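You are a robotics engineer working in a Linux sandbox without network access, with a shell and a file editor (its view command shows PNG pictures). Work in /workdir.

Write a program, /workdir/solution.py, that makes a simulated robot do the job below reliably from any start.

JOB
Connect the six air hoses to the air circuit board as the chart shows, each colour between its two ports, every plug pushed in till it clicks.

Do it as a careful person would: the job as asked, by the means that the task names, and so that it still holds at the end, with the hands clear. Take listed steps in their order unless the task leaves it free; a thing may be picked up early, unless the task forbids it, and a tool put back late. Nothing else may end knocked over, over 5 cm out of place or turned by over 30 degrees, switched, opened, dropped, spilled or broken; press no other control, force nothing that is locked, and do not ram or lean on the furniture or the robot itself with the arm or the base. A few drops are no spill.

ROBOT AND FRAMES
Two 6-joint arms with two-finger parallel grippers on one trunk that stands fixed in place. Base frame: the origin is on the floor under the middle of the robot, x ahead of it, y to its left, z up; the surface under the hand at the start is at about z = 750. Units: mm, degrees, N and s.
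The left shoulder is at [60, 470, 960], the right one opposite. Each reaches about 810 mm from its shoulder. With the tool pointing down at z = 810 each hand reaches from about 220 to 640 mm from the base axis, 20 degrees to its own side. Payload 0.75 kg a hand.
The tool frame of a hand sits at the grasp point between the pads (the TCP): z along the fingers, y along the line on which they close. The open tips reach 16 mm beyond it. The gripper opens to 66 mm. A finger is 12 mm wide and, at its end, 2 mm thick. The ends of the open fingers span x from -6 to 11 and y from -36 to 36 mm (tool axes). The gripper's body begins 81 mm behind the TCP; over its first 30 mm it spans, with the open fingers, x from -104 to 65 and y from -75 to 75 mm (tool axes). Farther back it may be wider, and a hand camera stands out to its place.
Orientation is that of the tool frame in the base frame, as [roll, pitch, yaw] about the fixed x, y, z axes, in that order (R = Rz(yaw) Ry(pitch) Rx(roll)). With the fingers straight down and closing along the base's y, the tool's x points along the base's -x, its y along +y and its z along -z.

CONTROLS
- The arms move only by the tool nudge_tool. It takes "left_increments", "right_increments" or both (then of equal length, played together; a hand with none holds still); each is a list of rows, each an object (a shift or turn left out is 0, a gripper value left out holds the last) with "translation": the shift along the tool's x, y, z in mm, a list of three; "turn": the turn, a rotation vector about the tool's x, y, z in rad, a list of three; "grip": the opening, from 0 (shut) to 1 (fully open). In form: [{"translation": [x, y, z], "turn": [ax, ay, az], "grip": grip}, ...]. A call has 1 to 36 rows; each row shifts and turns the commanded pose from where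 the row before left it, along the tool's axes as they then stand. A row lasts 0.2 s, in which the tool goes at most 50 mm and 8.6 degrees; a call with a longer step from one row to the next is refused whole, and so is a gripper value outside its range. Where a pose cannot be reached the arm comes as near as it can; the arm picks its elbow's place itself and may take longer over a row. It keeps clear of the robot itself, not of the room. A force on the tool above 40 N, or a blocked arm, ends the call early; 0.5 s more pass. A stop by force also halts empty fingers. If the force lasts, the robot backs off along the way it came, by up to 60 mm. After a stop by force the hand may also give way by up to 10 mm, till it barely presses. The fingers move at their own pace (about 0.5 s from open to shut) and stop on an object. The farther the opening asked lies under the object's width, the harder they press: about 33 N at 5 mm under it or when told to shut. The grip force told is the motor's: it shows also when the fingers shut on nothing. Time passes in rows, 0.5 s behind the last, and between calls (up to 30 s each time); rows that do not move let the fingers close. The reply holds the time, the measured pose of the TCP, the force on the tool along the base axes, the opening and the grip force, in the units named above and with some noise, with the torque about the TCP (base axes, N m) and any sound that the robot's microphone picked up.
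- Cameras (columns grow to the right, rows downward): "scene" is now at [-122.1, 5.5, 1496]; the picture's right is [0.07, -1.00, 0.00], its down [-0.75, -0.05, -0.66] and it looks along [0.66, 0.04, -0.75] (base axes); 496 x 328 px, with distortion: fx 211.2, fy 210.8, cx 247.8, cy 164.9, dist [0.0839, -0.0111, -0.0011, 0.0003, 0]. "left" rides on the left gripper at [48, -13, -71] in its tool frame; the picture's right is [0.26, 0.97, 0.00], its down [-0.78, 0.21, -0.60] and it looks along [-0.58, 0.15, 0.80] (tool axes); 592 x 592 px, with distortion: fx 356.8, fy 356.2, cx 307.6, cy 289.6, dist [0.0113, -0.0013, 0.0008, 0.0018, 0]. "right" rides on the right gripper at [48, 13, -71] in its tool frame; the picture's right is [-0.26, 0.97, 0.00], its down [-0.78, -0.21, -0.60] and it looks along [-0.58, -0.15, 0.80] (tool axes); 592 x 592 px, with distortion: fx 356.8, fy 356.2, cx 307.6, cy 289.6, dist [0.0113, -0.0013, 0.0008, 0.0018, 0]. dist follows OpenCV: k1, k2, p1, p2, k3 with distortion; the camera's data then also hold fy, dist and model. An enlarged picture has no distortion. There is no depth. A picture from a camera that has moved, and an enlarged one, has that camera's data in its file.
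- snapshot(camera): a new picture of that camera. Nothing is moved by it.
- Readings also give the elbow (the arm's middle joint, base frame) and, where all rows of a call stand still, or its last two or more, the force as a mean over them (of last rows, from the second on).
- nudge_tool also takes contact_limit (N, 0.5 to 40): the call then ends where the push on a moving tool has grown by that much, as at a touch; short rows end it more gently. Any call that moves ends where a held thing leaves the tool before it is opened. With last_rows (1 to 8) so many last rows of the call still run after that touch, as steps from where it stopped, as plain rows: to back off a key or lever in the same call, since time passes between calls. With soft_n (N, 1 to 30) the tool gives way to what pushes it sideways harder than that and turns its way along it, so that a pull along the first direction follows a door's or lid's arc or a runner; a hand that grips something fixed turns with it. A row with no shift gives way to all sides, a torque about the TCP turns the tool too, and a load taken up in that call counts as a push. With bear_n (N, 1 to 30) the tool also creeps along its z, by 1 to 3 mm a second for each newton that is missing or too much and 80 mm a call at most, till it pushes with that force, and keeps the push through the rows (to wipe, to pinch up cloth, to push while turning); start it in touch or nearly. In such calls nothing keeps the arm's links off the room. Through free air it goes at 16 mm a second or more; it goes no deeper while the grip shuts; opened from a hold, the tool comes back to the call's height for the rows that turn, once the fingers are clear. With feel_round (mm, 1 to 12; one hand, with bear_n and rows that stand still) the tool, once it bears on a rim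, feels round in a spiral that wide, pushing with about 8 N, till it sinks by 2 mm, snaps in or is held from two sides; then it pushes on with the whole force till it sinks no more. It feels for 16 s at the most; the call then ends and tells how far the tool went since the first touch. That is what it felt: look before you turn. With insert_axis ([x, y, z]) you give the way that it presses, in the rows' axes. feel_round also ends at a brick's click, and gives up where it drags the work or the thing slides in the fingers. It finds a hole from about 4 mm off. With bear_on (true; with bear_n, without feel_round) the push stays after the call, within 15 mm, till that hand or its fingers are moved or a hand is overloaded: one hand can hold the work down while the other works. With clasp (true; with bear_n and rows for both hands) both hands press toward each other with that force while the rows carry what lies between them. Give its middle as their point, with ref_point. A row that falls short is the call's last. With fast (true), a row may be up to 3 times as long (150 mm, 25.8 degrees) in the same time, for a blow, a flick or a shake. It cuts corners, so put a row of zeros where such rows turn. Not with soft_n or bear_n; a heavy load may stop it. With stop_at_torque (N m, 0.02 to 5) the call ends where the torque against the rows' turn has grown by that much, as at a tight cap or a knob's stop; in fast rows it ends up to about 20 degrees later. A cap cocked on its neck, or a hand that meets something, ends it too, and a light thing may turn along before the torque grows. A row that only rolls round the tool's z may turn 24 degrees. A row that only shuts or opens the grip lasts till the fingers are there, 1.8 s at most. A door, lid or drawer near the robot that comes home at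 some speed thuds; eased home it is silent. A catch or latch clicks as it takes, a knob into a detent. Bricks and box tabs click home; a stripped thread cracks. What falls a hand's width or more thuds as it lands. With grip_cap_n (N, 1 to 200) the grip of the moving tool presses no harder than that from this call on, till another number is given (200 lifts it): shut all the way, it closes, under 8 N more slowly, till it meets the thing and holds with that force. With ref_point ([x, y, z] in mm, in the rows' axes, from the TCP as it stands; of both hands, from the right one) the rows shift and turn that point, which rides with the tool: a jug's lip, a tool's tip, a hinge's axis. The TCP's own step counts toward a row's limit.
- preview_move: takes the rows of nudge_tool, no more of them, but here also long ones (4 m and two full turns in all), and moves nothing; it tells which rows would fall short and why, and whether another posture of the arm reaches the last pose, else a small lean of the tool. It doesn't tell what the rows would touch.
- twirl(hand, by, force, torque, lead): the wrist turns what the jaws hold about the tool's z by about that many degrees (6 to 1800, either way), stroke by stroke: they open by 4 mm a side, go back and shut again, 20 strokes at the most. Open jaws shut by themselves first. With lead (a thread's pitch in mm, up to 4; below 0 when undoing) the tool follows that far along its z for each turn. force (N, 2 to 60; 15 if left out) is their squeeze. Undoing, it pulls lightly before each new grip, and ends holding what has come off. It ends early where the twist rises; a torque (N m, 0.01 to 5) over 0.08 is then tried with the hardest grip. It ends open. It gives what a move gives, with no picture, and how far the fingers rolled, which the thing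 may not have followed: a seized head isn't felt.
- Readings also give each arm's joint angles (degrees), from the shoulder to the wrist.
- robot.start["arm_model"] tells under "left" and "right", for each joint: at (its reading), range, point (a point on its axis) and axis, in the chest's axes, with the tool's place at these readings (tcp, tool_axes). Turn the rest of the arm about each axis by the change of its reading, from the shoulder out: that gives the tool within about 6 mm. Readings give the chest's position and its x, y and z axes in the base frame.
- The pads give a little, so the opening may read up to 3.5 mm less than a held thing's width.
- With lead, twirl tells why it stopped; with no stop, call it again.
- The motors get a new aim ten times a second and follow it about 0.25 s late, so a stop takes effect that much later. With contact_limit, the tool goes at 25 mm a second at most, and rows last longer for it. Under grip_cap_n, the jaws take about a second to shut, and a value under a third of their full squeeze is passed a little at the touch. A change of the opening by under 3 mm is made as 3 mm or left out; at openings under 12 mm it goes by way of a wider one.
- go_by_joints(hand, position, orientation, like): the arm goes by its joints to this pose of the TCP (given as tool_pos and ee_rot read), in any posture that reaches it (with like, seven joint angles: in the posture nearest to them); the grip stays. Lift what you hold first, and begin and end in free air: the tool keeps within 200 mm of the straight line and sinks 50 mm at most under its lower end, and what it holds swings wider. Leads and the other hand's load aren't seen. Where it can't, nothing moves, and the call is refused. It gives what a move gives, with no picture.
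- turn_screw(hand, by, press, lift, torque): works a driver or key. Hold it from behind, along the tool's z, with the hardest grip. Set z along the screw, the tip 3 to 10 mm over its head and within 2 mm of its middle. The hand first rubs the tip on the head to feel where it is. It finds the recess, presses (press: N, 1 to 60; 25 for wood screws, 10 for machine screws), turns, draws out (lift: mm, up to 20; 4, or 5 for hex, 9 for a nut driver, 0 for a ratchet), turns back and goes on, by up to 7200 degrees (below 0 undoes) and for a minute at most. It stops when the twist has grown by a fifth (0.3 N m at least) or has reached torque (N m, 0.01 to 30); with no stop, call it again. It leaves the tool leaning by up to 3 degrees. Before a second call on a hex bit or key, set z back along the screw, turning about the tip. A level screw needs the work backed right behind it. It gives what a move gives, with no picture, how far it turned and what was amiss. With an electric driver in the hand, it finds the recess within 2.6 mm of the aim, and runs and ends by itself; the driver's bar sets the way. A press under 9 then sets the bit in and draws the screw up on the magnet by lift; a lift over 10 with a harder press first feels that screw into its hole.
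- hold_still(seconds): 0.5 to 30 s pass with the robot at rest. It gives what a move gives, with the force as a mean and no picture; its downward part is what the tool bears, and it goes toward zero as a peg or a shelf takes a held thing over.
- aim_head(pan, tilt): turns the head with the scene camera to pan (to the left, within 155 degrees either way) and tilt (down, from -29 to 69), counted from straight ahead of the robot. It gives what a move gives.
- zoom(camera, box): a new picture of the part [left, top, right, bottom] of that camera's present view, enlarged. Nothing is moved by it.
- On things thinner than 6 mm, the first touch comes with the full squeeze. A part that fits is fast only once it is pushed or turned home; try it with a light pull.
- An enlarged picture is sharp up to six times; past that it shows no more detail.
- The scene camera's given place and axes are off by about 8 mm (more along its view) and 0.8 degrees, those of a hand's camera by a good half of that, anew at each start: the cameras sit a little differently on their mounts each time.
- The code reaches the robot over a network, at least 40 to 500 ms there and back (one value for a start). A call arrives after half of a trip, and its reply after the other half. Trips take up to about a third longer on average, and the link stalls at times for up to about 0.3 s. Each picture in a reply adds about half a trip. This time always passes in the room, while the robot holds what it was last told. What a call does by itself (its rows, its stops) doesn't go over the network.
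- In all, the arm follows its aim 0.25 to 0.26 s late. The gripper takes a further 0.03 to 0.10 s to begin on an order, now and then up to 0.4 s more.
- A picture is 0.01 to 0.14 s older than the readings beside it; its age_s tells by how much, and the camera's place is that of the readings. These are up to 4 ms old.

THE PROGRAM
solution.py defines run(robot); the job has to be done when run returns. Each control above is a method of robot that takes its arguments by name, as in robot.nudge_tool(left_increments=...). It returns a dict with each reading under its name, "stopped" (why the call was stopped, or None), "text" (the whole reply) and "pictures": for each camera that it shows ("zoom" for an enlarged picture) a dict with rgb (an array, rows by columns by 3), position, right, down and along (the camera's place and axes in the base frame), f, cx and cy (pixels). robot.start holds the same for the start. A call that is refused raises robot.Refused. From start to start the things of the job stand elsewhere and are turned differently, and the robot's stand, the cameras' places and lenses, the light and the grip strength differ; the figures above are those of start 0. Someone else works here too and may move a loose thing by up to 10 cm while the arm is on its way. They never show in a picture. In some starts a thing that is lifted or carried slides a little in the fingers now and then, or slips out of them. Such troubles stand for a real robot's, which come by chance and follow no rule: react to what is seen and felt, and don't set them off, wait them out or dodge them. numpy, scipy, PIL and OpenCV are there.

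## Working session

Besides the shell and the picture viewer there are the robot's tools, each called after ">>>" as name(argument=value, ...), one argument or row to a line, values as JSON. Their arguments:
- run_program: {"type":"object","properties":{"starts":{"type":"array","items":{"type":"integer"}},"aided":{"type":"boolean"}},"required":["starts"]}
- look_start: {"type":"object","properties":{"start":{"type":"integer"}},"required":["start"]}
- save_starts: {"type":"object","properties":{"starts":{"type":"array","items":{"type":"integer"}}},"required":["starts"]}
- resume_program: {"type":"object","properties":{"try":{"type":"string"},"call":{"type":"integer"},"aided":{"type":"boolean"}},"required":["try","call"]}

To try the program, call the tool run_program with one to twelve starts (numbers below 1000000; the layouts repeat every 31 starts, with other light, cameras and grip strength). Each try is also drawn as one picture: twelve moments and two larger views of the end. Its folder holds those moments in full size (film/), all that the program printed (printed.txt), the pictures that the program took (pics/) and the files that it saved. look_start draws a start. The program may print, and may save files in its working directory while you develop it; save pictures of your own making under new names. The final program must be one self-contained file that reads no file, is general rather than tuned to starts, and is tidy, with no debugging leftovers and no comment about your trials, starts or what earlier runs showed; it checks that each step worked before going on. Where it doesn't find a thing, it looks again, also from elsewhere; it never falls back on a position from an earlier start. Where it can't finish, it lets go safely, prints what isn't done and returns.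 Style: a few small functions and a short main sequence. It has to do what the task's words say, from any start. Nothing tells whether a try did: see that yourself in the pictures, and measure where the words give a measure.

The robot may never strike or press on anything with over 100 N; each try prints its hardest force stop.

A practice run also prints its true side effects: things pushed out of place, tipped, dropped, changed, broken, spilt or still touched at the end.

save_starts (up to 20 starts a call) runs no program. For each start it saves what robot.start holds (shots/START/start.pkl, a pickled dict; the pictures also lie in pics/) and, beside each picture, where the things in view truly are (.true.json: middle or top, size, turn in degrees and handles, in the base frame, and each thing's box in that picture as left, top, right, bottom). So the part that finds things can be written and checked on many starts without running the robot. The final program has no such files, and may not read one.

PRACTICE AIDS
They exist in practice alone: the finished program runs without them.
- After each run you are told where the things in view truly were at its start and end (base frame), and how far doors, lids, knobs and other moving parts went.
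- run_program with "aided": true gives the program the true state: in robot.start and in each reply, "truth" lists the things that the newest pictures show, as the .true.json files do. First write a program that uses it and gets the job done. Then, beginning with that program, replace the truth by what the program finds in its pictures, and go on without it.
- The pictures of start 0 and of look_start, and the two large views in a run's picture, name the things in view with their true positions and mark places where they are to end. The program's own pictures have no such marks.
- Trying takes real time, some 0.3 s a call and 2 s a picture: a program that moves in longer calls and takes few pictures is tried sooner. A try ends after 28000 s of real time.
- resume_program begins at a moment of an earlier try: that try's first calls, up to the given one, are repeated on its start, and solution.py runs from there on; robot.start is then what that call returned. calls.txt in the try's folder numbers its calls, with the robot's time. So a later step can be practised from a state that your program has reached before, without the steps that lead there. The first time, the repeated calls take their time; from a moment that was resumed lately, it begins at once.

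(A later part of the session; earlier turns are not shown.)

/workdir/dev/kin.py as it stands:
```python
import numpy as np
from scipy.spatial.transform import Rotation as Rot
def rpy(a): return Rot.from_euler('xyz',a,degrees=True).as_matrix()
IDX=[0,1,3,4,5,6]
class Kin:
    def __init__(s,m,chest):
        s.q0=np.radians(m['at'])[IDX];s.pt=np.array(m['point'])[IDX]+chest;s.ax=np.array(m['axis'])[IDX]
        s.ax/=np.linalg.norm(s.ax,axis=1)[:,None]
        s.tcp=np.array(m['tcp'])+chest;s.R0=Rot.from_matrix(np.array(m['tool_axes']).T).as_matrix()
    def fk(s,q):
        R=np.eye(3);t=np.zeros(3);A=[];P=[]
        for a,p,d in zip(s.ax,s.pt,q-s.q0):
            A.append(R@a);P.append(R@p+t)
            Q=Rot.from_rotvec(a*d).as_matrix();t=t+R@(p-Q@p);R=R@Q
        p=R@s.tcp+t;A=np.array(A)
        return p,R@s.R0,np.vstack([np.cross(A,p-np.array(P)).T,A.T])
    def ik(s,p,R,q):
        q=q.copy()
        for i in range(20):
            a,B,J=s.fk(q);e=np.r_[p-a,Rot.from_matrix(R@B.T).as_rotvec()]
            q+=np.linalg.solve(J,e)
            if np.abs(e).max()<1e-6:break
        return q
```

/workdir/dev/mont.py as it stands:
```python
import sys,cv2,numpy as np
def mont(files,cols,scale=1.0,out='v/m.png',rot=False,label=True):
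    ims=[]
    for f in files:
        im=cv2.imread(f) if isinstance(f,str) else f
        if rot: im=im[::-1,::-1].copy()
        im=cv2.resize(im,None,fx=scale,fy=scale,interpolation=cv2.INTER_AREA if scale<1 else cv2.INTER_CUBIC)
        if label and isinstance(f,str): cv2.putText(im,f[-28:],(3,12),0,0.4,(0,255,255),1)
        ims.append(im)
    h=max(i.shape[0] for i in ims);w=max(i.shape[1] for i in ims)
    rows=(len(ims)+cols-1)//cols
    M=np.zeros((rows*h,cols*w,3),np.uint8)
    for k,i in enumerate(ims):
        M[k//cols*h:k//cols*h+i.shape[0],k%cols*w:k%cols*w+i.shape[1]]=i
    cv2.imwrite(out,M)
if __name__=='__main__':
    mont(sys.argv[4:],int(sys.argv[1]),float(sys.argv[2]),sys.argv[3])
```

View /workdir/v/006_start0.png

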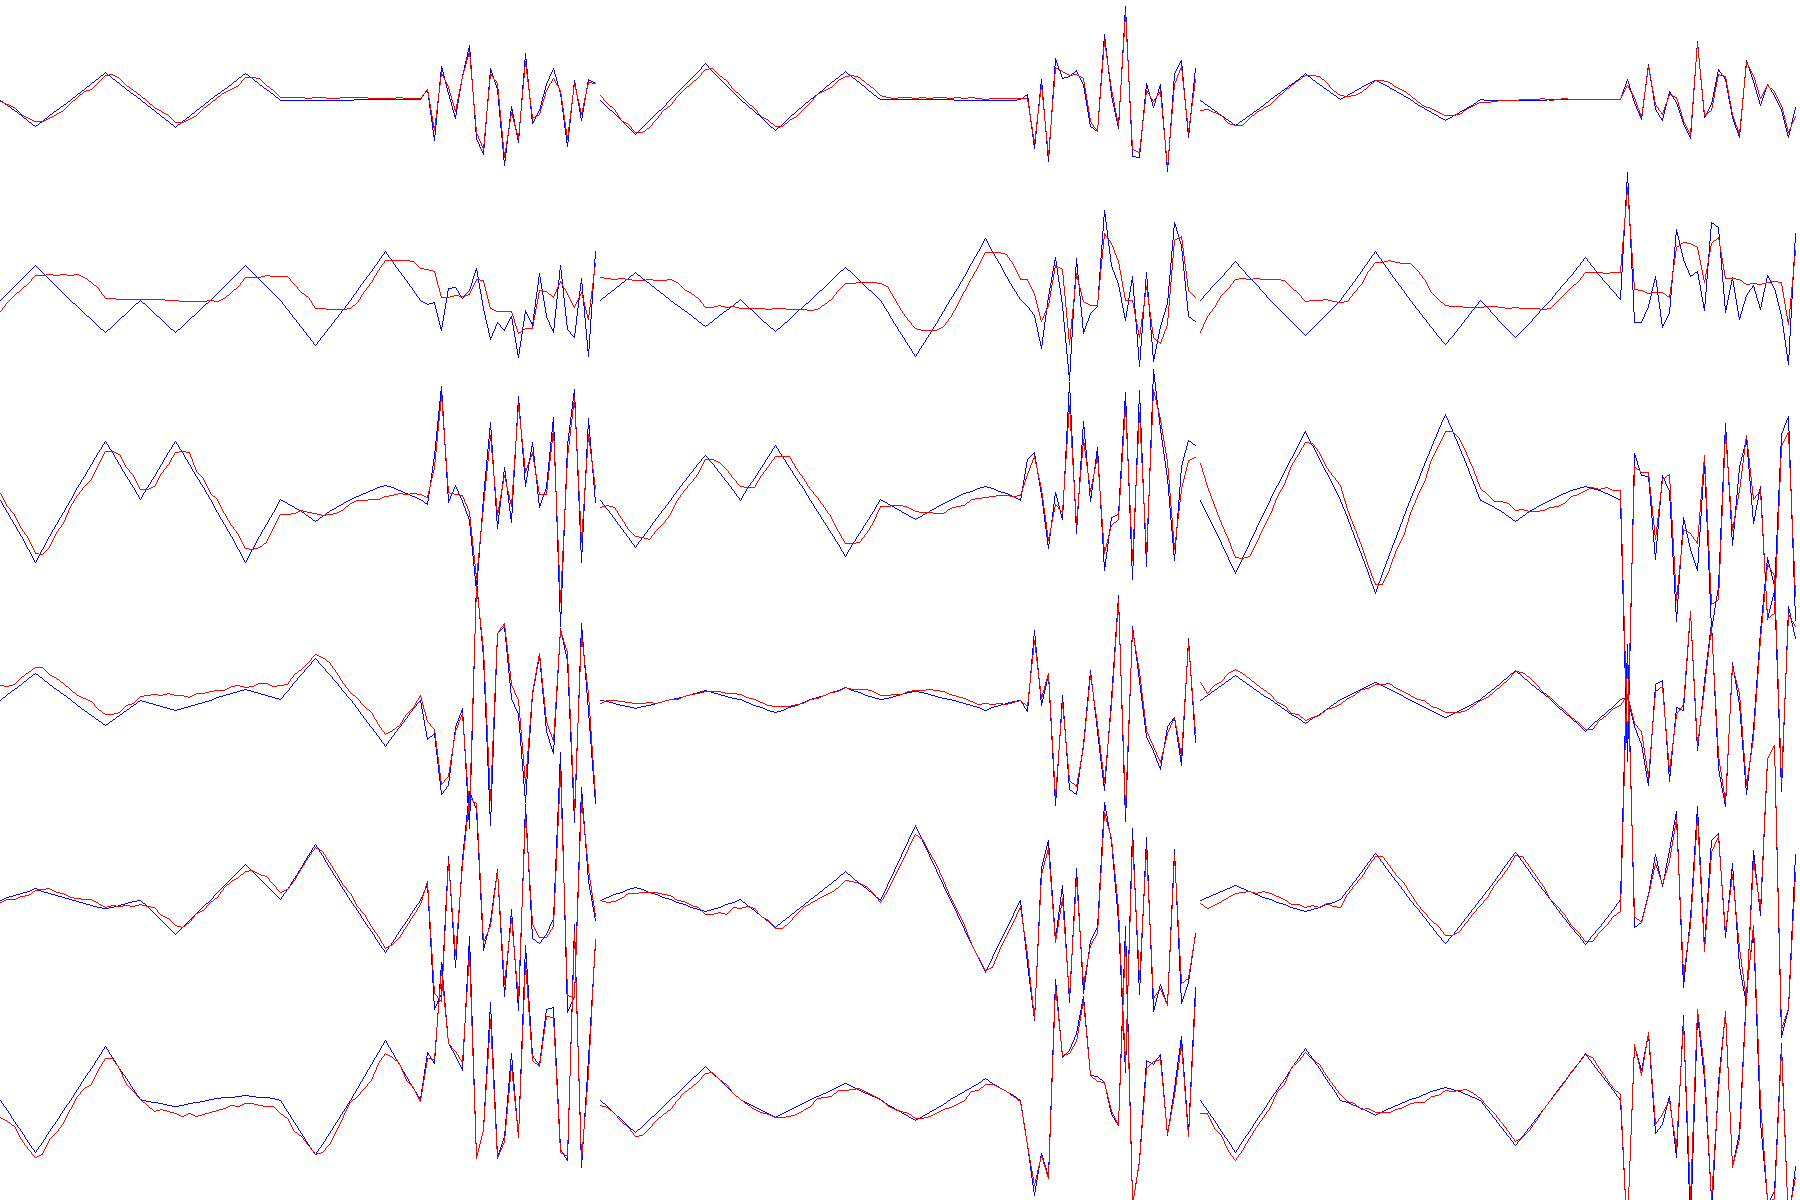

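```bash
cd /workdir; cat > dev/an2.py <<'E'
import pickle,sys; sys.path.insert(0,'dev')
from kin import *
np.set_printoptions(precision=2,suppress=True,linewidth=170)
run='006_start0'
m,log=pickle.load(open(f'runs/{run}/log.pkl','rb'))
D=np.load(f'v/{run}.npy')
for i in range(0,62):
    d=D[i];print(i,'e',d[:6]-d[6:12],'dq',d[6:12]-D[i-1,6:12],'F',d[-3:],log[i][3]['left_moment'])
# model: F = pinv(Jv^T) K e
for name in ('full','pinv','three'):
  A=[];b=[]
  for (side,p,R,r),d in zip(log,D):
    K=Kin(m[side],np.array([0,0,960.]));J=K.fk(np.radians(d[6:12]))[2];J[:3]/=1000
    e=np.radians(d[:6]-d[6:12])
    if name=='full':M=np.linalg.inv(J.T)[:3]
    elif name=='pinv':M=np.linalg.pinv(J[:3].T)
    else:M=np.c_[np.linalg.inv(J[:3,:3].T),np.zeros((3,3))]
    A.append(np.c_[-M*e,-M]);b.append(d[-3:])
  A=np.vstack(A);b=np.concatenate(b);x=np.linalg.lstsq(A,b,rcond=None)[0];print(name,x,(A@x-b).std(),b.std())
E
python3 dev/an2.py
```

```text
0 e [ 0.07  0.57 -0.31 -0.73  0.11  0.89] dq [ 17.19  40.48 -10.09 -33.45 -47.83  39.8 ] F [-4.4  4.   3.2] [0.12, 0.16, 0.17]
1 e [-0.02  0.45 -0.3  -0.42  0.1   0.53] dq [-0.17  0.45 -0.62 -0.04  0.11 -0.18] F [-8.6  8.9 -0.1] [-0.13, -0.15, -0.13]
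2 e [-0.14  0.45 -0.48 -0.27  0.2   0.25] dq [-0.15  0.34 -0.44  0.11  0.01 -0.25] F [-9.1  7.7  2.2] [-0.1, -0.1, -0.09]
3 e [-0.07  0.49 -0.44 -0.34  0.16  0.39] dq [-0.33  0.3  -0.66  0.34  0.15 -0.67] F [-8.7  8.2  0.6] [-0.14, -0.15, -0.12]
4 e [-0.14  0.51 -0.53 -0.31  0.23  0.37] dq [-0.19  0.32 -0.54  0.23  0.05 -0.51] F [-8.5  8.6  0.7] [-0.14, -0.09, -0.11]
5 e [-0.22  0.48 -0.44 -0.3   0.09  0.23] dq [-0.18  0.38 -0.73  0.26  0.26 -0.39] F [-9.  7.  1.] [-0.1, -0.11, -0.13]
6 e [ 0.04  0.12  0.24 -0.58 -0.06  0.61] dq [ 0.    0.01 -0.04  0.02  0.03  0.15] F [-1.4  1.3  1.4] [-0.04, 0.04, 0.02]
7 e [ 0.11 -0.27  0.53 -0.49 -0.24  0.39] dq [ 0.19  0.05  0.35 -0.36  0.06  0.75] F [ 5.6 -3.7  1.6] [0.05, 0.19, 0.07]
8 e [ 0.2  -0.57  0.41 -0.56 -0.16  0.55] dq [ 0.17 -0.04  0.74 -0.2  -0.2   0.36] F [ 6.3 -5.2  0.1] [0.1, 0.11, 0.13]
9 e [ 0.27 -0.93  0.55 -0.57 -0.24  0.63] dq [ 0.2   0.02  0.48 -0.25 -0.02  0.45] F [ 6.3 -6.4 -0.7] [0.11, 0.13, 0.16]
10 e [ 0.19 -1.25  0.32 -0.5  -0.12  0.49] dq [ 0.34 -0.02  0.84 -0.33 -0.23  0.66] F [ 7.8 -7.8 -2.1] [0.15, 0.12, 0.13]
11 e [ 0.12 -1.58  0.4  -0.5  -0.19  0.34] dq [ 0.34  0.    0.52 -0.27 -0.02  0.68] F [ 8.7 -7.9 -2.6] [0.11, 0.09, 0.13]
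12 e [ 0.14 -1.76  0.5  -0.57 -0.2   0.48] dq [ 0.26 -0.15  0.49 -0.18 -0.09  0.4 ] F [ 8.9 -8.6 -3.3] [0.12, 0.12, 0.15]
13 e [ 0.28 -1.87  0.75 -0.69 -0.3   0.83] dq [ 0.13 -0.22  0.33 -0.14  0.01  0.18] F [ 9.1 -9.8 -4.1] [0.14, 0.15, 0.1]
14 e [ 0.22 -1.89  0.58 -0.56 -0.16  0.6 ] dq [ 0.34 -0.31  0.76 -0.39 -0.22  0.76] F [ 8.5 -8.5 -4. ] [0.13, 0.13, 0.15]
15 e [ 0.14 -1.71  0.52 -0.59 -0.06  0.59] dq [ 0.36 -0.5   0.64 -0.23 -0.18  0.55] F [ 8.9 -8.3 -3.5] [0.02, 0.08, 0.04]
16 e [-0.21 -1.4  -0.04 -0.29 -0.07  0.06] dq [ 0.06  0.01 -0.02 -0.04  0.08 -0.01] F [ 3.3 -3.2 -4.7] [0.05, -0.03, -0.03]
17 e [-0.27 -1.02 -0.47 -0.13  0.06  0.04] dq [-0.21 -0.06 -0.16  0.1  -0.05 -0.51] F [-3.7  3.4 -2.6] [0.04, -0.03, 0.01]
18 e [-0.16 -0.7  -0.42 -0.25  0.11  0.27] dq [-0.38  0.   -0.64  0.38  0.04 -0.76] F [-5.3  3.3 -1.8] [-0.02, -0.08, -0.06]
19 e [-0.19 -0.38 -0.64 -0.11  0.22  0.09] dq [-0.25  0.01 -0.38  0.11 -0.02 -0.35] F [-5.   5.5 -0.9] [-0.06, -0.1, -0.09]
20 e [-0.24 -0.04 -0.51 -0.17  0.24 -0.01] dq [-0.21 -0.01 -0.73  0.33  0.08 -0.43] F [-7.7  7.5 -0.7] [-0.14, -0.11, -0.09]
21 e [-0.19 -0.36  0.08 -0.31 -0.05  0.24] dq [-0.33 -0.01  0.01  0.03 -0.06 -0.31] F [ 0.7 -0.5  0.7] [0.13, 0.02, 0.06]
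22 e [-0.18 -0.67  0.53 -0.5  -0.3   0.44] dq [-0.27 -0.02  0.14  0.09 -0.09 -0.26] F [ 5.  -6.7 -0.2] [0.19, 0.08, 0.1]
23 e [-0.22 -1.02  0.45 -0.51 -0.26  0.28] dq [-0.24  0.03  0.67 -0.09 -0.39  0.1 ] F [ 7.4 -7.9 -1.5] [0.15, 0.1, 0.13]
24 e [-0.3  -1.31  0.59 -0.72 -0.47  0.32] dq [-0.2  -0.04  0.45  0.1  -0.13 -0.12] F [ 7.1 -7.6 -2.4] [0.06, 0.1, 0.18]
25 e [-0.26 -1.58  0.58 -0.73 -0.43  0.36] dq [-0.32 -0.04  0.59 -0.09 -0.38 -0.11] F [ 7.2 -7.8 -3.9] [0.11, 0.14, 0.13]
26 e [ 0.05 -1.23 -0.05 -0.64 -0.01  0.55] dq [-0.02 -0.03  0.05  0.02 -0.08 -0.11] F [ 1.7 -1.1 -4.1] [-0.14, -0.04, -0.04]
27 e [ 0.17 -0.91 -0.61 -0.42  0.11  0.48] dq [ 0.16  0.   -0.02 -0.12  0.23  0.14] F [-3.2  3.6 -3.8] [-0.16, -0.09, -0.1]
28 e [ 0.23 -0.59 -0.23 -0.53 -0.02  0.69] dq [ 0.21  0.   -0.97  0.22  0.47 -0.14] F [-4.3  5.  -2.3] [-0.14, -0.13, -0.12]
29 e [ 0.16 -0.27 -0.45 -0.42  0.18  0.65] dq [ 0.35  0.02 -0.37 -0.    0.15  0.1 ] F [-5.7  6.5 -1.8] [-0.13, -0.09, -0.15]
30 e [ 0.18  0.04 -0.33 -0.41  0.13  0.64] dq [ 0.24  0.02 -0.73  0.09  0.4   0.07] F [-7.   7.6  0.1] [-0.1, -0.14, -0.14]
31 e [ 0.17  0.41 -0.64 -0.36  0.21  0.6 ] dq [ 0.28 -0.03 -0.29  0.05  0.27  0.09] F [-6.4  9.   1. ] [-0.1, -0.14, -0.13]
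32 e [ 0.14  0.62 -0.56 -0.28  0.07  0.54] dq [ 0.29  0.13 -0.7   0.03  0.49  0.11] F [-7.7  8.5  1.1] [-0.12, -0.12, -0.12]
33 e [ 0.25  0.64 -0.56 -0.35  0.15  0.43] dq [ 0.16  0.32 -0.63  0.18  0.28  0.15] F [-7.7  9.3  2. ] [-0.11, -0.13, -0.12]
34 e [ 0.31  0.66 -0.73 -0.27  0.3   0.53] dq [ 0.2   0.32 -0.45  0.02  0.2  -0.06] F [-7.9  9.2  0.6] [-0.08, -0.13, -0.14]
35 e [ 0.19  0.59 -0.69 -0.1   0.35  0.38] dq [ 0.38  0.42 -0.68 -0.06  0.31  0.19] F [-8.6  9.2  0.8] [-0.08, -0.12, -0.18]
36 e [-0.09  0.23 -0.   -0.23 -0.04  0.35] dq [ 0.02  0.01 -0.05  0.02  0.04 -0.01] F [-2.3  3.4  0.4] [-0.04, -0.07, -0.05]
37 e [-0.28 -0.13  0.53 -0.49 -0.22  0.44] dq [-0.07  0.01  0.1   0.15 -0.18 -0.13] F [ 3.6 -5.3  1.2] [0.14, 0.08, 0.11]
38 e [-0.2  -0.56  0.91 -0.6  -0.5   0.41] dq [-0.35  0.09  0.24  0.   -0.08 -0.02] F [ 4.6 -6.   0.7] [0.15, 0.08, 0.12]
39 e [-0.19 -0.84  0.83 -0.58 -0.41  0.36] dq [-0.27 -0.06  0.7  -0.13 -0.44  0.  ] F [ 6.1 -6.3 -0.2] [0.13, 0.1, 0.12]
40 e [-0.11 -1.19  0.72 -0.73 -0.38  0.65] dq [-0.35  0.01  0.72  0.05 -0.38 -0.35] F [ 7.6 -8.1 -2.3] [0.12, 0.09, 0.15]
41 e [-0.13 -1.66  0.52 -0.32  0.    0.35] dq [ 0.01  0.01  0.02  0.03  0.16 -0.26] F [ 5.9 -6.4 -5.1] [-0.12, -0.11, -0.08]
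42 e [-0.11 -1.68  0.28 -0.41  0.1   0.43] dq [-0.02 -0.44  0.04  0.52  0.45 -0.64] F [ 5.3 -5.9 -5.5] [-0.15, -0.12, -0.11]
43 e [-0.12 -1.75 -0.04 -0.25  0.07  0.17] dq [ 0.01 -0.38  0.11  0.26  0.58 -0.28] F [ 2.7 -2.7 -5.7] [-0.17, -0.1, -0.14]
44 e [-0.09 -1.92 -0.21 -0.21  0.11  0.05] dq [-0.04 -0.27 -0.06  0.37  0.53 -0.43] F [-0.1  0.5 -6. ] [-0.16, -0.12, -0.09]
45 e [-0.1  -1.82 -0.37 -0.17  0.15 -0.01] dq [ 0.02 -0.54 -0.07  0.36  0.53 -0.47] F [ 0.3  0.4 -6. ] [-0.17, -0.1, -0.13]
46 e [-0.12 -1.41 -0.05 -0.45 -0.22  0.43] dq [ 0.02  0.02 -0.09 -0.12 -0.2   0.09] F [ 2.3 -2.7 -2.4] [0.14, 0.14, 0.1]
47 e [-0.09 -0.91  0.14 -0.62 -0.2   0.56] dq [-0.04 -0.05  0.03 -0.24 -0.58  0.41] F [ 3.3 -2.5 -0.4] [0.13, 0.12, 0.13]
48 e [-0.08 -0.44  0.3  -0.54 -0.21  0.46] dq [-0.   -0.02  0.05 -0.5  -0.55  0.65] F [ 3.4 -2.5  0.8] [0.15, 0.1, 0.09]
49 e [-0.1   0.01  0.3  -0.4  -0.2   0.24] dq [ 0.02  0.01  0.2  -0.56 -0.56  0.78] F [ 4.4 -4.3  1.3] [0.15, 0.11, 0.13]
50 e [-0.13  0.44  0.18 -0.37 -0.3   0.13] dq [ 0.02  0.04  0.3  -0.46 -0.45  0.67] F [ 4.2 -3.4  2.8] [0.13, 0.16, 0.14]
51 e [-0.15  0.62  0.19 -0.51 -0.2   0.38] dq [ 0.02  0.29  0.16 -0.31 -0.63  0.33] F [0.  0.2 4.5] [0.14, 0.12, 0.11]
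52 e [-0.11  0.54  0.38 -0.58 -0.32  0.6 ] dq [-0.04  0.56 -0.03 -0.38 -0.41  0.37] F [-0.4 -0.2  3. ] [0.15, 0.15, 0.12]
53 e [-0.06  0.58  0.43 -0.73 -0.27  0.79] dq [-0.05  0.45  0.1  -0.32 -0.57  0.4 ] F [ 1.3 -2.8  4. ] [0.15, 0.13, 0.06]
54 e [-0.07  0.46  0.59 -0.61 -0.27  0.54] dq [ 0.01  0.61 -0.02 -0.6  -0.52  0.86] F [ 1.6 -1.8  4.4] [0.13, 0.11, 0.14]
55 e [-0.08  0.47  0.55 -0.63 -0.2   0.62] dq [ 0.01  0.5   0.16 -0.47 -0.57  0.53] F [ 1.7 -1.7  3.6] [0.12, 0.13, 0.13]
56 e [-0.08 -0.03  0.39 -0.34  0.12  0.24] dq [ 0.   -0.    0.04  0.2   0.18 -0.23] F [ 1.4 -1.5  1. ] [-0.13, -0.12, -0.11]
57 e [-0.13 -0.51  0.16 -0.09  0.3  -0.08] dq [ 0.05 -0.02  0.1   0.23  0.34 -0.28] F [ 4.2 -4.9 -1.3] [-0.14, -0.13, -0.11]
58 e [-0.1  -1.01  0.06 -0.2   0.25  0.18] dq [-0.04  0.01 -0.05  0.58  0.57 -0.85] F [ 2.9 -2.4 -2.3] [-0.16, -0.09, -0.13]
59 e [-0.09 -1.47 -0.14 -0.07  0.24 -0.06] dq [-0.   -0.02  0.04  0.32  0.54 -0.34] F [ 2.1 -2.4 -4.2] [-0.11, -0.09, -0.11]
60 e [-0.06 -1.59 -0.3  -0.24  0.23  0.1 ] dq [-0.03 -0.36 -0.02  0.62  0.54 -0.74] F [ 3.7 -2.6 -4.6] [-0.13, -0.13, -0.1]
61 e [ 0.03 -1.75 -0.35 -0.89 -0.11  0.29] dq [ 0.44 -0.08 -0.19 -1.31  1.14  2.19] F [-0.4  1.8 -5.8] [-0.19, -0.01, -0.08]
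full [ 40.79  79.11  96.51  55.4   18.23 -16.56  -0.45   0.67   0.51   0.58   0.71   0.24] 2.2927256394415725 5.564944771129353
pinv [    87.07     75.36    293.36     67.08     58.9  -62088.2       0.08      0.26     -0.08      0.        0.41   -301.99] 2.658755928587517 5.564944771129353
three [ 52.95  58.46 147.37   0.    -0.     0.    -0.05   0.01  -0.02   0.     0.     0.  ] 2.897526638189306 5.564944771129353
```

```bash
cd /workdir; cat > dev/sfm.py <<'E'
import pickle,sys,cv2,numpy as np; sys.path.insert(0,'dev')
from scipy.spatial.transform import Rotation as Rot
from scipy.optimize import least_squares
from scipy.sparse import lil_matrix
np.set_printoptions(precision=2,suppress=True,linewidth=170)
views=[] # (camid, pic)
cams=[]
for run in ('004_start0','005_start0'):
    log=pickle.load(open(f'runs/{run}/log.pkl','rb'))
    for r in log:
        for name,p in r['pictures'].items():
            R=np.array([p['right'],p['down'],p['along']]).T;R=Rot.from_matrix(R).as_matrix();t=np.array(p['position'])
            for k,(R2,t2) in enumerate(cams):
                if np.linalg.norm(t-t2)<0.8 and np.abs(R-R2).max()<0.01:break
            else:cams.append((R,t));k=len(cams)-1
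            views.append((k,p))
print(len(cams),len(views))
def norm(p,uv):
    K=np.array([[p['f'],0,p['cx']],[0,p.get('fy',p['f']),p['cy']],[0,0,1.]])
    return cv2.undistortPoints(np.array(uv,float).reshape(-1,1,2),K,np.array(p.get('dist',[0.]*5),float)).reshape(-1,2)
sift=cv2.SIFT_create(contrastThreshold=0.02,enable_precise_upscale=True)
F=[]
for k,p in views:
    g=cv2.cvtColor(p['rgb'],cv2.COLOR_RGB2GRAY)
    kp,d=sift.detectAndCompute(g,None)
    uv=np.array([q.pt for q in kp]);sz=np.array([q.size for q in kp]);ok=sz<12
    F.append((norm(p,uv[ok]),d[ok]))
bf=cv2.BFMatcher();pairs=[]
for i in range(len(views)):
  for j in range(i):
    ci,cj=views[i][0],views[j][0]
    if ci==cj or np.linalg.norm(cams[ci][1]-cams[cj][1])<10:continue
    m=[a for a,b in bf.knnMatch(F[i][1],F[j][1],k=2) if a.distance<0.7*b.distance]
    if len(m)<15:continue
    a=F[i][0][[x.queryIdx for x in m]];b=F[j][0][[x.trainIdx for x in m]]
    E,mask=cv2.findEssentialMat(a,b,np.eye(3),cv2.RANSAC,0.999,1.0/min(views[i][1]['f'],views[j][1]['f']))
    if mask is None or mask.sum()<14:continue
    pairs+=[((i,x.queryIdx),(j,x.trainIdx)) for x,o in zip(m,mask.ravel()) if o]
par={}
def find(a):
    while par.setdefault(a,a)!=a:a=par[a]
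    return a
for a,b in pairs:par[find(a)]=find(b)
T={}
for a in list(par):T.setdefault(find(a),[]).append(a)
T=[t for t in T.values() if len({views[v][0] for v,_ in t})>=3 and len({v for v,_ in t})==len(t)]
print(len(T),'tracks')
def tri(t,C):
    A=np.zeros((3,3));b=np.zeros(3)
    for v,k in t:
        R,c=C[views[v][0]];d=R@np.r_[F[v][0][k],1];d/=np.linalg.norm(d);M=np.eye(3)-np.outer(d,d);A+=M;b+=M@c
    return np.linalg.solve(A,b)
X=np.array([tri(t,cams) for t in T]);ok=(X[:,0]>300)&(X[:,0]<900)&(abs(X[:,1])<400)&(X[:,2]>700)&(X[:,2]<1200)
T=[t for t,o in zip(T,ok) if o];X=X[ok];print(len(T))
obs=np.array([(views[v][0],n,*F[v][0][k],views[v][1]['f']) for n,t in enumerate(T) for v,k in t])
ci,pi=obs[:,0].astype(int),obs[:,1].astype(int);nc=len(cams)
R0=np.array([c[0] for c in cams]);t0=np.array([c[1] for c in cams])
def unpack(x):
    c=x[:nc*6].reshape(nc,6);return Rot.from_rotvec(c[:,:3]/100).as_matrix()@R0,t0+c[:,3:],x[nc*6:].reshape(-1,3)
def res(x):
    R,t,X=unpack(x);q=np.einsum('nij,ni->nj',R[ci],X[pi]-t[ci])
    return np.r_[((q[:,:2]/q[:,2:]-obs[:,2:4])*obs[:,4:]).ravel(),x[:nc*6]*0.03]
x=np.r_[np.zeros(nc*6),X.ravel()]
for sc in (10,3,1,0.5,0.5,.5,.5,.5):
  for it in range(4):
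    r=res(x);n=len(obs);w=np.r_[np.repeat(1/np.sqrt(1+(r[:2*n].reshape(-1,2)**2).sum(1)/sc**2),2),np.ones(nc*6)]
    import scipy.sparse as sp, scipy.sparse.linalg as sl
    rows=[];cols=[];vals=[]
    for k in range(6):
        d=np.zeros_like(x);d[k:nc*6:6]=1e-4;g=(res(x+d)-r)[:2*n]/1e-4
        rows.append(np.arange(2*n));cols.append(np.repeat(ci*6+k,2));vals.append(g)
    for k in range(3):
        d=np.zeros_like(x);d[nc*6+k::3]=1e-4;g=(res(x+d)-r)[:2*n]/1e-4
        rows.append(np.arange(2*n));cols.append(np.repeat(nc*6+pi*3+k,2));vals.append(g)
    rows.append(2*n+np.arange(nc*6));cols.append(np.arange(nc*6));vals.append(np.full(nc*6,.03))
    J=sp.diags(w)@sp.csr_matrix((np.concatenate(vals),(np.concatenate(rows),np.concatenate(cols))),shape=(len(r),len(x)))
    x-=sl.spsolve((J.T@J+1e-4*sp.eye(len(x))).tocsc(),J.T@(w*r))
  print(sc,np.median(np.abs(res(x)[:2*n])))
R,t,X=unpack(x);r=res(x)[:2*len(obs)].reshape(-1,2)
for k in range(nc):print(k,t0[k],'dt',t[k]-t0[k],'dr',np.degrees(x[k*6:k*6+3]/100),(ci==k).sum(),np.median(np.abs(r[ci==k])) if (ci==k).any() else '')
pickle.dump((views,cams,R,t,X),open('v/sfm.pkl','wb'))
E
time python3 dev/sfm.py
```

```text
18 37
566 tracks
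529
10 0.5644682871302158
3 0.2732475017649165
1 0.2293822710176208
0.5 0.1962722914092168
0.5 0.19137214718103673
0.5 0.1899499443379698
0.5 0.1891050645134209
0.5 0.18903091650832143
0 [-122.1    5.5 1496. ] dt [12.11 -7.89  8.44] dr [ 0.22  1.7  -0.29] 174 0.14893300341327909
1 [400.7 159.4 968.7] dt [ 0.34 -4.65 -0.65] dr [-1.65  3.26  2.09] 85 0.19037624735509479
2 [442.5 119.1 901.7] dt [-0.98 -4.25 -1.24] dr [-1.88  3.25  1.99] 69 0.22179241903222596
3 [416.3 117.8 858.2] dt [-0.45 -3.2  -0.17] dr [-1.81  3.16  2.54] 136 0.15861905137016502
4 [421.1 167.6 858.5] dt [41.37  9.01 -5.84] dr [ 20.04 -86.47   6.59] 3 0.003421201424792031
5 [395.2 139.7 891.9] dt [ 0.47 -2.7  -0.01] dr [-1.85  3.12  2.43] 225 0.320915200866454
6 [424.9 171.6 870.1] dt [ 0.63 -1.56 -0.52] dr [-2.15  2.98  2.5 ] 204 0.32045580352075625
7 [438.8  69.8 859.1] dt [ 1.13 -4.64 -0.03] dr [-1.78  3.31  2.41] 247 0.13134049099121392
8 [486.3 216.5 950.4] dt [ 0.51 -5.22 -3.56] dr [-2.15  3.04  2.09] 97 0.21903996930819092
9 [477.8 250.  864.9] dt [-0.47 -9.23 -2.67] dr [-2.24  3.08  2.06] 39 0.17552479233257712
10 [325.9  41.5 943.1] dt [ 1.46 -3.49  2.  ] dr [-1.36  3.39  2.32] 369 0.13352851594616819
11 [ 394.3 -100.9  897.9] dt [-8.82  2.34  2.31] dr [-1.3  -1.24  2.88] 140 0.1189685992845533
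12 [ 394.7 -100.5  897.2] dt [-8.57  1.92  2.36] dr [-1.26 -1.21  2.99] 63 0.17748582377620004
13 [ 421.  -155.6  857. ] dt [-8.94  2.78  1.28] dr [-1.51 -1.12  3.35] 90 0.19547176482996
14 [438.8 -50.  865.3] dt [-10.34   3.19   1.52] dr [-1.32 -1.57  2.95] 304 0.25870013630391075
15 [ 465.2 -159.6  950.8] dt [ -9.24  12.   -15.2 ] dr [-3.56 -4.09 -0.29] 37 3.0813529061126523
16 [ 457.1 -238.9  860.6] dt [-15.3    0.01  10.07] dr [-2.23 -0.12  1.93] 67 0.41467604800413543
17 [324.1 -22.5 943.6] dt [-7.27  2.25  2.97] dr [-0.86 -1.54  2.6 ] 295 0.26294535574192135
real	0m51.522s
user	0m45.490s
sys	0m1.705s
```

```bash
cd /workdir; cat > dev/meas.py <<'E'
import pickle,sys,cv2,numpy as np; sys.path.insert(0,'dev')
from scipy.spatial.transform import Rotation as Rot
np.set_printoptions(precision=2,suppress=True,linewidth=170)
views,cams,R,t,X=pickle.load(open('v/sfm.pkl','rb'))
def KK(p): return np.array([[p['f'],0,p['cx']],[0,p.get('fy',p['f']),p['cy']],[0,0,1.]]),np.array(p.get('dist',[0.]*5),float)
def proj(v,P):
    k,p=views[v];q=(P.reshape(-1,3)-t[k])@R[k];K,d=KK(p)
    return cv2.projectPoints(q.reshape(-1,1,3),np.zeros(3),np.zeros(3),K,d)[0].reshape(P.shape[:-1]+(2,))
def ray(v,uv):
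    k,p=views[v];K,d=KK(p);n=cv2.undistortPoints(np.array(uv,float).reshape(-1,1,2),K,d).reshape(2);d=R[k]@np.r_[n,1];return t[k],d/np.linalg.norm(d)
def tri(o):
    A=np.zeros((3,3));b=np.zeros(3)
    for v,uv in o:
        c,d=ray(v,uv);M=np.eye(3)-np.outer(d,d);A+=M;b+=M@c
    return np.linalg.solve(A,b)
def holes(v):
    im=cv2.GaussianBlur(views[v][1]['rgb'].astype(np.float32),(0,0),0.8)
    b=(np.minimum(im[...,0],im[...,1])-im[...,2])/(im.sum(2)+10)
    m=(b>0.06).astype(np.uint8)
    cs,h=cv2.findContours(m,cv2.RETR_CCOMP,cv2.CHAIN_APPROX_NONE);out=[]
    for c,hh in zip(cs,h[0]):
        if hh[3]>=0 and len(c)>25:
            e=cv2.fitEllipse(c);a=cv2.contourArea(c)
            if abs(a/(np.pi*e[1][0]*e[1][1]/4)-1)<0.03 and min(e[1])/max(e[1])>0.5:out.append(e)
    return out
if __name__=='__main__':
    good=[0,1,2,3,5,6,7,8,9,10,11,12,13,14,16,17]
    H=[(v,e) for v in range(len(views)) if views[v][0] in good[1:] for e in holes(v)]
    G={}
    for v,e in H:
        c,d=ray(v,e[0]);P=c+d*(783-c[2])/d[2]
        print(v,views[v][0],np.array(e[0]),np.array(e[1]),P,max(e[1])/views[v][1]['f']*((P-c)@R[views[v][0]][:,2]))
E
python3 dev/meas.py | sort -k1,1n | head -80
```

```text
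3 2 [182.12 337.31] [16.08 22.65] [554.86  90.01 783.  ] 9.807666816281328
5 3 [172.88 304.92] [18.85 22.11] [562.31  89.04 783.  ] 9.644561513837173
5 3 [305.58 333.7 ] [18.24 20.44] [561.15 149.4  783.  ] 9.503275003395688
11 5 [265.69 276.61] [14.75 16.96] [558.25 146.5  783.  ] 9.241377944678192
11 5 [342.21 297.  ] [12.92 15.67] [557.9  190.98 783.  ] 8.860859596366394
11 5 [413.38 316.02] [12.13 15.44] [557.59 235.3  783.  ] 9.043784885497782
12 5 [214.41  94.43] [28.48 33.54] [558.2  147.26 783.  ] 9.124693926908757
12 5 [367.94 134.95] [25.96 31.89] [557.61 191.75 783.  ] 8.990010714338288
12 5 [510.42 173.05] [22.94 30.84] [557.28 236.19 783.  ] 9.010398922448644
13 6 [199.86 222.21] [18.42 22.43] [558.1  144.73 783.  ] 9.493776593725674
13 6 [301.95 251.47] [17.35 20.56] [557.47 189.97 783.  ] 9.112821732459897
13 6 [394.71 278.21] [14.48 18.22] [557.01 234.9  783.  ] 8.44350145899582
14 6 [283.29  45.93] [34.83 40.85] [558.6  190.02 783.  ] 9.090651318740827
14 6 [468.93  99.09] [29.63 37.28] [557.96 235.14 783.  ] 8.666217012082086
15 7 [297.68 225.62] [21.38 24.93] [559.8   47.64 783.  ] 9.832136700581534
19 9 [345.32 208.31] [19.11 28.7 ] [554.12 184.21 783.  ] 9.67363522524686
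19 9 [497.29 169.85] [24.28 39.46] [554.01 229.71 783.  ] 10.39127522866659
22 10 [209.61  75.94] [20.45 24.53] [558.55  49.97 783.  ] 9.606182839158338
22 10 [316.26 103.54] [17.42 21.4 ] [558.    93.85 783.  ] 8.596109762499959
22 10 [446.22 137.76] [18.18 22.9 ] [557.69 150.64 783.  ] 9.504035128215973
22 10 [61.84 37.58] [20.92 26.02] [559.19  -7.35 783.  ] 9.849416217421798
23 10 [359.06 507.1 ] [37.87 48.24] [559.11  -7.27 783.  ] 9.274628021729457
24 10 [ 54.31 506.78] [32.06 41.22] [557.54 150.77 783.  ] 8.686491460875502
25 11 [194.2  273.06] [12.29 15.16] [ 560.92 -192.53  783.  ] 9.344010672463742
25 11 [288.19 255.52] [14.23 16.44] [ 560.33 -132.75  783.  ] 9.767607813186395
25 11 [364.67 241.52] [14.94 17.02] [560.15 -87.28 783.  ] 9.835081231070008
26 12 [254.57  53.38] [26.66 31.54] [ 560.81 -133.05  783.  ] 9.331084014432262
26 12 [408.56  24.97] [27.69 32.61] [560.44 -87.4  783.  ] 9.380315829372304
26 12 [65.44 88.24] [24.3  30.52] [ 561.27 -192.82  783.  ] 9.355529658628672
27 13 [273.53 281.99] [17.72 19.66] [ 566.97 -188.98  783.  ] 9.649216870379075
27 13 [401.75 260.99] [18.58 22.03] [ 565.82 -127.    783.  ] 10.307023772967485
28 13 [227.26 104.02] [34.19 38.46] [ 566.63 -188.93  783.  ] 9.402784932770679
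28 13 [483.48  62.03] [36.1  41.14] [ 565.53 -127.13  783.  ] 9.589278919087873
29 14 [135.81 205.53] [20.81 24.86] [560.5  -93.02 783.  ] 10.016110296932734
29 14 [252.05 198.97] [20.19 23.26] [560.11 -46.57 783.  ] 9.749730881061359
29 14 [358.83 192.89] [19.7  22.32] [559.79  -0.45 783.  ] 9.722944872814345
29 14 [575.92 179.98] [16.07 21.22] [558.88 103.9  783.  ] 10.018598404263606
33 16 [100.11 217.08] [24.51 34.19] [ 562.17 -225.86  783.  ] 12.196242220581748
33 16 [229.8  255.12] [19.32 24.55] [ 562.16 -174.84  783.  ] 10.848810749128786
34 16 [139.94  50.06] [35.84 46.83] [ 561.92 -174.9   783.  ] 10.312735403813468
34 16 [355.43 113.46] [24.71 37.02] [ 561.87 -109.58  783.  ] 10.164835161020621
34 16 [470.05 147.09] [19.82 33.06] [561.78 -59.76 783.  ] 10.446721792011342
35 17 [361.54 236.65] [ 9.4  11.62] [559.12  -4.13 783.  ] 9.329500120452987
36 17 [192.82  55.46] [18.83 22.36] [560.07 -92.32 783.  ] 9.30546262471818
36 17 [296.9   34.93] [19.59 22.4 ] [559.67 -47.96 783.  ] 9.147532491853212
36 17 [404.43  13.78] [19.99 23.45] [559.3   -3.83 783.  ] 9.397622702912393
36 17 [91.9 75.3] [18.3 22.4] [ 560.43 -136.96  783.  ] 9.495257905819127
```

```bash
cd /workdir; cat > dev/meas2.py <<'E'
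from meas import *
good=[1,2,3,5,6,7,8,9,10,11,12,13,14,17]
H=[(v,e) for v in range(len(views)) if views[v][0] in good for e in holes(v)]
ys=np.array([290,232,188,144,92,48,-4,-48,-92,-136,-190,-234]);G={}
for v,e in H:
    c,d=ray(v,e[0]);P=c+d*(783-c[2])/d[2];G.setdefault(int(np.argmin(abs(ys-P[1]))),[]).append((v,e[0]))
PP={}
for k in sorted(G):
    if len({views[v][0] for v,_ in G[k]})>1:
        P=tri(G[k]);PP[k]=P;print(k,len(G[k]),P,np.array([np.linalg.norm(proj(v,P)-uv) for v,uv in G[k]]))
ks=sorted(PP);print([round(float(np.linalg.norm(PP[a]-PP[b])),2) for a,b in zip(ks,ks[1:])])
# table plane from hose features
lo=X[(X[:,0]<540)]
print(lo)
pickle.dump(PP,open('v/pp.pkl','wb'))
import matplotlib
E
cd dev; cd ..; PYTHONPATH=dev python3 dev/meas2.py
```

```text
Traceback (most recent call last):
  File "/workdir/dev/meas2.py", line 1, in <module>
    from meas import *
  File "/workdir/dev/meas.py", line 1, in <module>
    import pickle,sys,cv2,numpy as np; sys.path.insert(0,'dev')
    ^^^^^^^^^^^^^^^^^^^^^^^^^^^^^^^^^
ModuleNotFoundError: No module named 'cv2'
```

```bash
cd /workdir; python3 dev/meas2.py
```

```text
1 5 [548.54 230.49 788.88] [1.11 1.13 0.69 1.15 0.71]
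2 5 [548.53 188.44 789.13] [1.03 0.89 0.66 1.8  0.83]
3 6 [548.84 146.4  789.22] [0.32 0.88 1.08 0.48 0.22 0.56]
4 4 [548.14  91.47 790.02] [0.1  0.55 0.2  0.25]
5 2 [547.61  49.41 790.71] [0.08 0.08]
6 5 [547.03  -4.9  791.31] [0.53 0.67 0.41 0.17 0.64]
7 2 [547.99 -46.61 790.79] [0.17 0.16]
8 4 [546.66 -88.23 792.02] [0.16 0.66 0.59 0.29]
9 5 [ 546.59 -130.23  792.34] [0.37 0.46 0.17 0.44 0.23]
10 4 [ 544.67 -183.82  793.86] [0.   0.68 0.13 0.72]
[42.06, 42.04, 54.94, 42.07, 54.31, 41.73, 41.66, 42.0, 53.65]
[[ 474.67  226.25  757.17]
 [ 446.5    76.65  933.71]
 [ 373.71   62.89  909.96]
 [ 473.96  159.5   750.96]
 [ 471.33  222.6   753.24]
 [ 386.19   52.08  865.25]
 [ 496.18  132.41  758.87]
 [ 492.18  134.    757.23]
 [ 495.59  135.36  757.85]
 [ 461.35  125.27  877.21]
 [ 401.37  -33.95  885.09]
 [ 417.54  -46.1   875.77]
 [ 503.65  116.41  759.36]
 [ -76.45  -38.04 1266.09]
 [ 436.29  173.51  861.41]
 [ 377.78  137.43  894.43]
 [ 496.26  110.82  755.35]
 [ 435.01   32.63  857.82]
 [ 290.17  137.11  858.92]
 [ 266.28   88.81  989.17]
 [  51.94   35.53 1172.53]
 [ 343.62   94.45  850.41]
 [-387.   -205.35  863.91]
 [ 328.26   37.98  944.84]
 [-385.94 -205.01  863.9 ]
 [ -60.39 -128.03 1029.94]
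 [ 391.16   63.5   936.52]
 [ 359.43  -34.87  915.05]
 [ 383.05   52.74  908.84]
 [ 356.28   47.66  936.28]
 [ 329.57  -38.53  869.57]
 [ 357.37  125.83  895.05]
 [  42.87   12.77 1090.88]
 [-187.12  127.05  870.57]
 [ 237.08 -107.88  941.52]
 [ -71.62  238.44  924.64]
 [ 238.95  -12.54  969.99]
 [ 438.06    3.67  958.76]
 [ 438.06    3.67  958.76]
 [ 532.31  -67.37  781.44]
 [ 454.15  -15.44  756.76]
 [ 457.23  -13.94  761.83]]Traceback (most recent call last):
  File "/workdir/dev/meas2.py", line 16, in <module>
    import matplotlib
ModuleNotFoundError: No module named 'matplotlib'
```

```bash
cd /workdir; cat > dev/meas3.py <<'E'
from meas import *
from mont import mont
PP=pickle.load(open('v/pp.pkl','rb'))
Y=255-np.array([0,54,96,138,192,234,288,330,372,414,468,510.])
A=np.polyfit([Y[k] for k in PP if k<10],np.array([PP[k] for k in PP if k<10]),1);ey=A[0];print(np.linalg.norm(ey));ey/=np.linalg.norm(ey);O=A[1]
ez=np.array([0,0,1.]);ez-=ey*(ez@ey);ez/=np.linalg.norm(ez);ex=np.cross(ey,ez)
B=np.c_[ex,ey,ez]
Xb=(X-O)@B
top=Xb[(Xb[:,0]>10)&(Xb[:,0]<50)&(Xb[:,2]>10)&(Xb[:,2]<30)];print(top)
fr=Xb[(Xb[:,0]>0)&(Xb[:,0]<20)&(Xb[:,2]>-35)&(Xb[:,2]<-5)];print(fr)
print(Xb[(Xb[:,0]<-20)&(Xb[:,2]<-20)])
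ch=Xb[(Xb[:,0]>80)&(Xb[:,2]>0)&(Xb[:,0]<300)];c=np.polyfit(ch[:,2],ch[:,0],1);print('chart',c,ch[:,2].min(),ch[:,2].max())
pickle.dump((O,B),open('v/frame.pkl','wb'))
E
python3 dev/meas3.py
```

```text
1.002780088868006
[[  29.59  201.28   19.32]
 [  19.16   71.31   20.34]
 [  28.12  117.31   19.55]
 [  24.39  118.05   19.88]
 [  29.15  120.76   20.02]
 [  19.15  120.79   20.12]
 [  18.47  155.31   19.56]
 [  18.42  155.37   19.65]
 [  19.36  162.26   19.66]
 [  27.63  254.16   19.5 ]
 [  27.63  254.16   19.5 ]
 [  29.59  163.01   19.39]
 [  24.47  120.99   19.77]
 [  14.97  194.18   18.13]
 [  17.08  205.52   20.3 ]
 [  29.87  156.78   19.32]
 [  48.41  180.53   21.88]
 [  21.24  -33.58   18.21]
 [  18.86 -122.35   19.77]]
[[  12.3   140.03  -26.78]
 [  12.42  140.42  -21.07]
 [  10.68  168.37  -30.5 ]
 [  10.25  177.49  -29.75]
 [  11.72  184.34  -21.52]
 [  11.74  142.27  -28.65]
 [  12.03   47.79  -20.5 ]
 [  12.03   50.94  -27.54]
 [  12.01   50.93  -27.59]
 [  12.39   54.04  -20.79]
 [  12.18   53.7   -31.7 ]
 [  12.17   57.44  -21.2 ]
 [  11.99   62.49  -22.27]
 [  11.19   62.23  -29.56]
 [  12.41  140.41  -21.09]
 [  12.85  143.64  -25.11]
 [  11.83  156.27  -21.01]
 [  12.64  172.96  -25.78]
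 [  11.56  177.54  -28.23]
 [  11.71  178.2   -23.35]
 [  12.04  180.02  -21.44]
 [  12.61  137.72  -28.71]
 [  12.59  137.71  -28.69]
 [  11.95  147.31  -27.98]
 [  13.46  152.13  -25.5 ]
 [  15.61  233.    -30.39]
 [  11.33  161.37  -30.32]
 [  11.73  139.54  -31.85]
 [  11.99  137.22  -24.75]
 [  12.3   147.51  -21.27]
 [  12.56  172.94  -25.81]
 [  13.42  143.89  -25.49]
 [  11.64   43.9   -27.82]
 [  12.03   47.79  -20.5 ]
 [  12.09   47.9   -24.36]
 [  12.36   50.9   -21.66]
 [  12.37   55.84  -20.51]
 [  11.98   56.77  -26.37]
 [  11.61  147.1   -27.78]
 [  11.94  142.79  -27.1 ]
 [  11.94   39.36  -28.26]
 [  12.18   47.85  -24.39]
 [  11.12   33.03  -30.87]
 [  12.17   43.13  -24.39]
 [  11.09   26.5   -31.21]
 [  11.84   33.19  -27.18]
 [  12.26   21.33  -22.88]
 [  11.77   23.33  -27.61]
 [  12.32   26.25  -20.76]
 [  11.68   29.09  -25.57]
 [  14.17   29.47  -32.11]
 [  11.8    29.62  -28.12]
 [  11.85   33.2   -27.17]
 [  12.19   35.43  -25.32]
 [  11.96   42.76  -20.97]
 [  11.96   42.71  -24.15]
 [  11.39 -128.2   -31.1 ]
 [  10.44 -132.71  -22.44]
 [   9.6   -92.68  -27.75]
 [   9.25 -227.31  -25.88]
 [   9.58 -223.21  -22.54]
 [   9.49 -219.36  -25.92]
 [   9.49 -219.36  -25.92]
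 [   9.89 -212.76  -26.3 ]
 [   9.89 -212.76  -26.3 ]
 [  10.31 -212.77  -23.58]
 [   9.87 -209.06  -23.19]
 [   9.24 -221.11  -24.27]
 [  10.14 -216.32  -23.93]
 [  10.35 -215.49  -19.51]
 [  10.2  -210.14  -19.41]
 [  10.29 -206.28  -20.13]
 [  10.29 -206.28  -20.13]
 [  10.95 -100.87  -31.26]
 [  10.81  -70.48  -23.03]
 [  10.92   32.88  -30.68]
 [  11.78 -131.43  -20.74]
 [  11.63 -131.26  -27.84]
 [  12.13 -129.95  -18.38]
 [  10.76 -118.09  -23.4 ]
 [  11.82 -114.34  -27.69]
 [  10.79 -101.3   -20.27]
 [  10.74  -98.23  -26.86]
 [  11.13  -98.27  -22.52]
 [  11.15  -95.23  -20.64]
 [  11.15  -95.23  -20.64]
 [  11.29 -121.42  -20.73]
 [  11.56 -124.52  -23.02]
 [  11.31 -136.56  -19.96]
 [  10.79 -135.99  -23.61]]
[[-74.14 197.38 -31.59]
 [-74.46 130.7  -38.45]
 [-77.46 193.75 -35.55]
 [-52.09 103.66 -30.8 ]
 [-56.09 105.24 -32.43]
 [-52.69 106.62 -31.79]
 [-44.52  87.7  -30.47]
 [-51.88  82.1  -34.53]
 [-93.24 -44.41 -34.36]
 [-90.17 -42.94 -29.28]]
chart [  0.61 130.86] 2.223370756340273 259.85909824067517
```

```bash
cd /workdir; cat > dev/meas4.py <<'E'
from meas import *
from mont import mont
O,B=pickle.load(open('v/frame.pkl','rb'))
B=B@Rot.from_euler('y',2.6,degrees=True).as_matrix()
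def rect(v,org,u,w,nu,nw,s,grid=10):
    a,b=np.meshgrid(np.arange(int(nu*s))/s,np.arange(int(nw*s))/s)
    P=(np.array(org)+a[...,None]*np.array(u)+b[...,None]*np.array(w))@B.T+O
    uv=proj(v,P).astype(np.float32)
    im=cv2.remap(views[v][1]['rgb'][...,::-1],uv,None,cv2.INTER_CUBIC)
    im=(255*(im/255.)**0.7).astype(np.uint8)
    for k in range(0,int(nu),grid): im[:8,int(k*s)]=(0,255,255)
    for k in range(0,int(nw),grid): im[int(k*s),:8]=(0,255,255)
    return im
if __name__=='__main__':
  ims=[rect(14,[0,179,20],[0,-1,0],[0,0,-1],40,40,12,2),rect(24,[0,137,20],[0,-1,0],[0,0,-1],40,40,12,2),rect(28,[0,-139,20],[0,-1,0],[0,0,-1],40,40,12,2),rect(23,[0,-13,20],[0,-1,0],[0,0,-1],40,40,12,2)]
  mont(ims,4,1,'v/a.png')
  ims=[rect(v,[12,300,30],[0,-1,0],[0,0,-1],600,80,3) for v in (11,22,29,35,25)]+[rect(v,[60,300,21],[0,-1,0],[-1,0,0],600,60,3) for v in (3,17,1,31)]
  mont(ims,1,1,'v/m.png')
E
python3 dev/meas4.py
```

```text
(no output)
```

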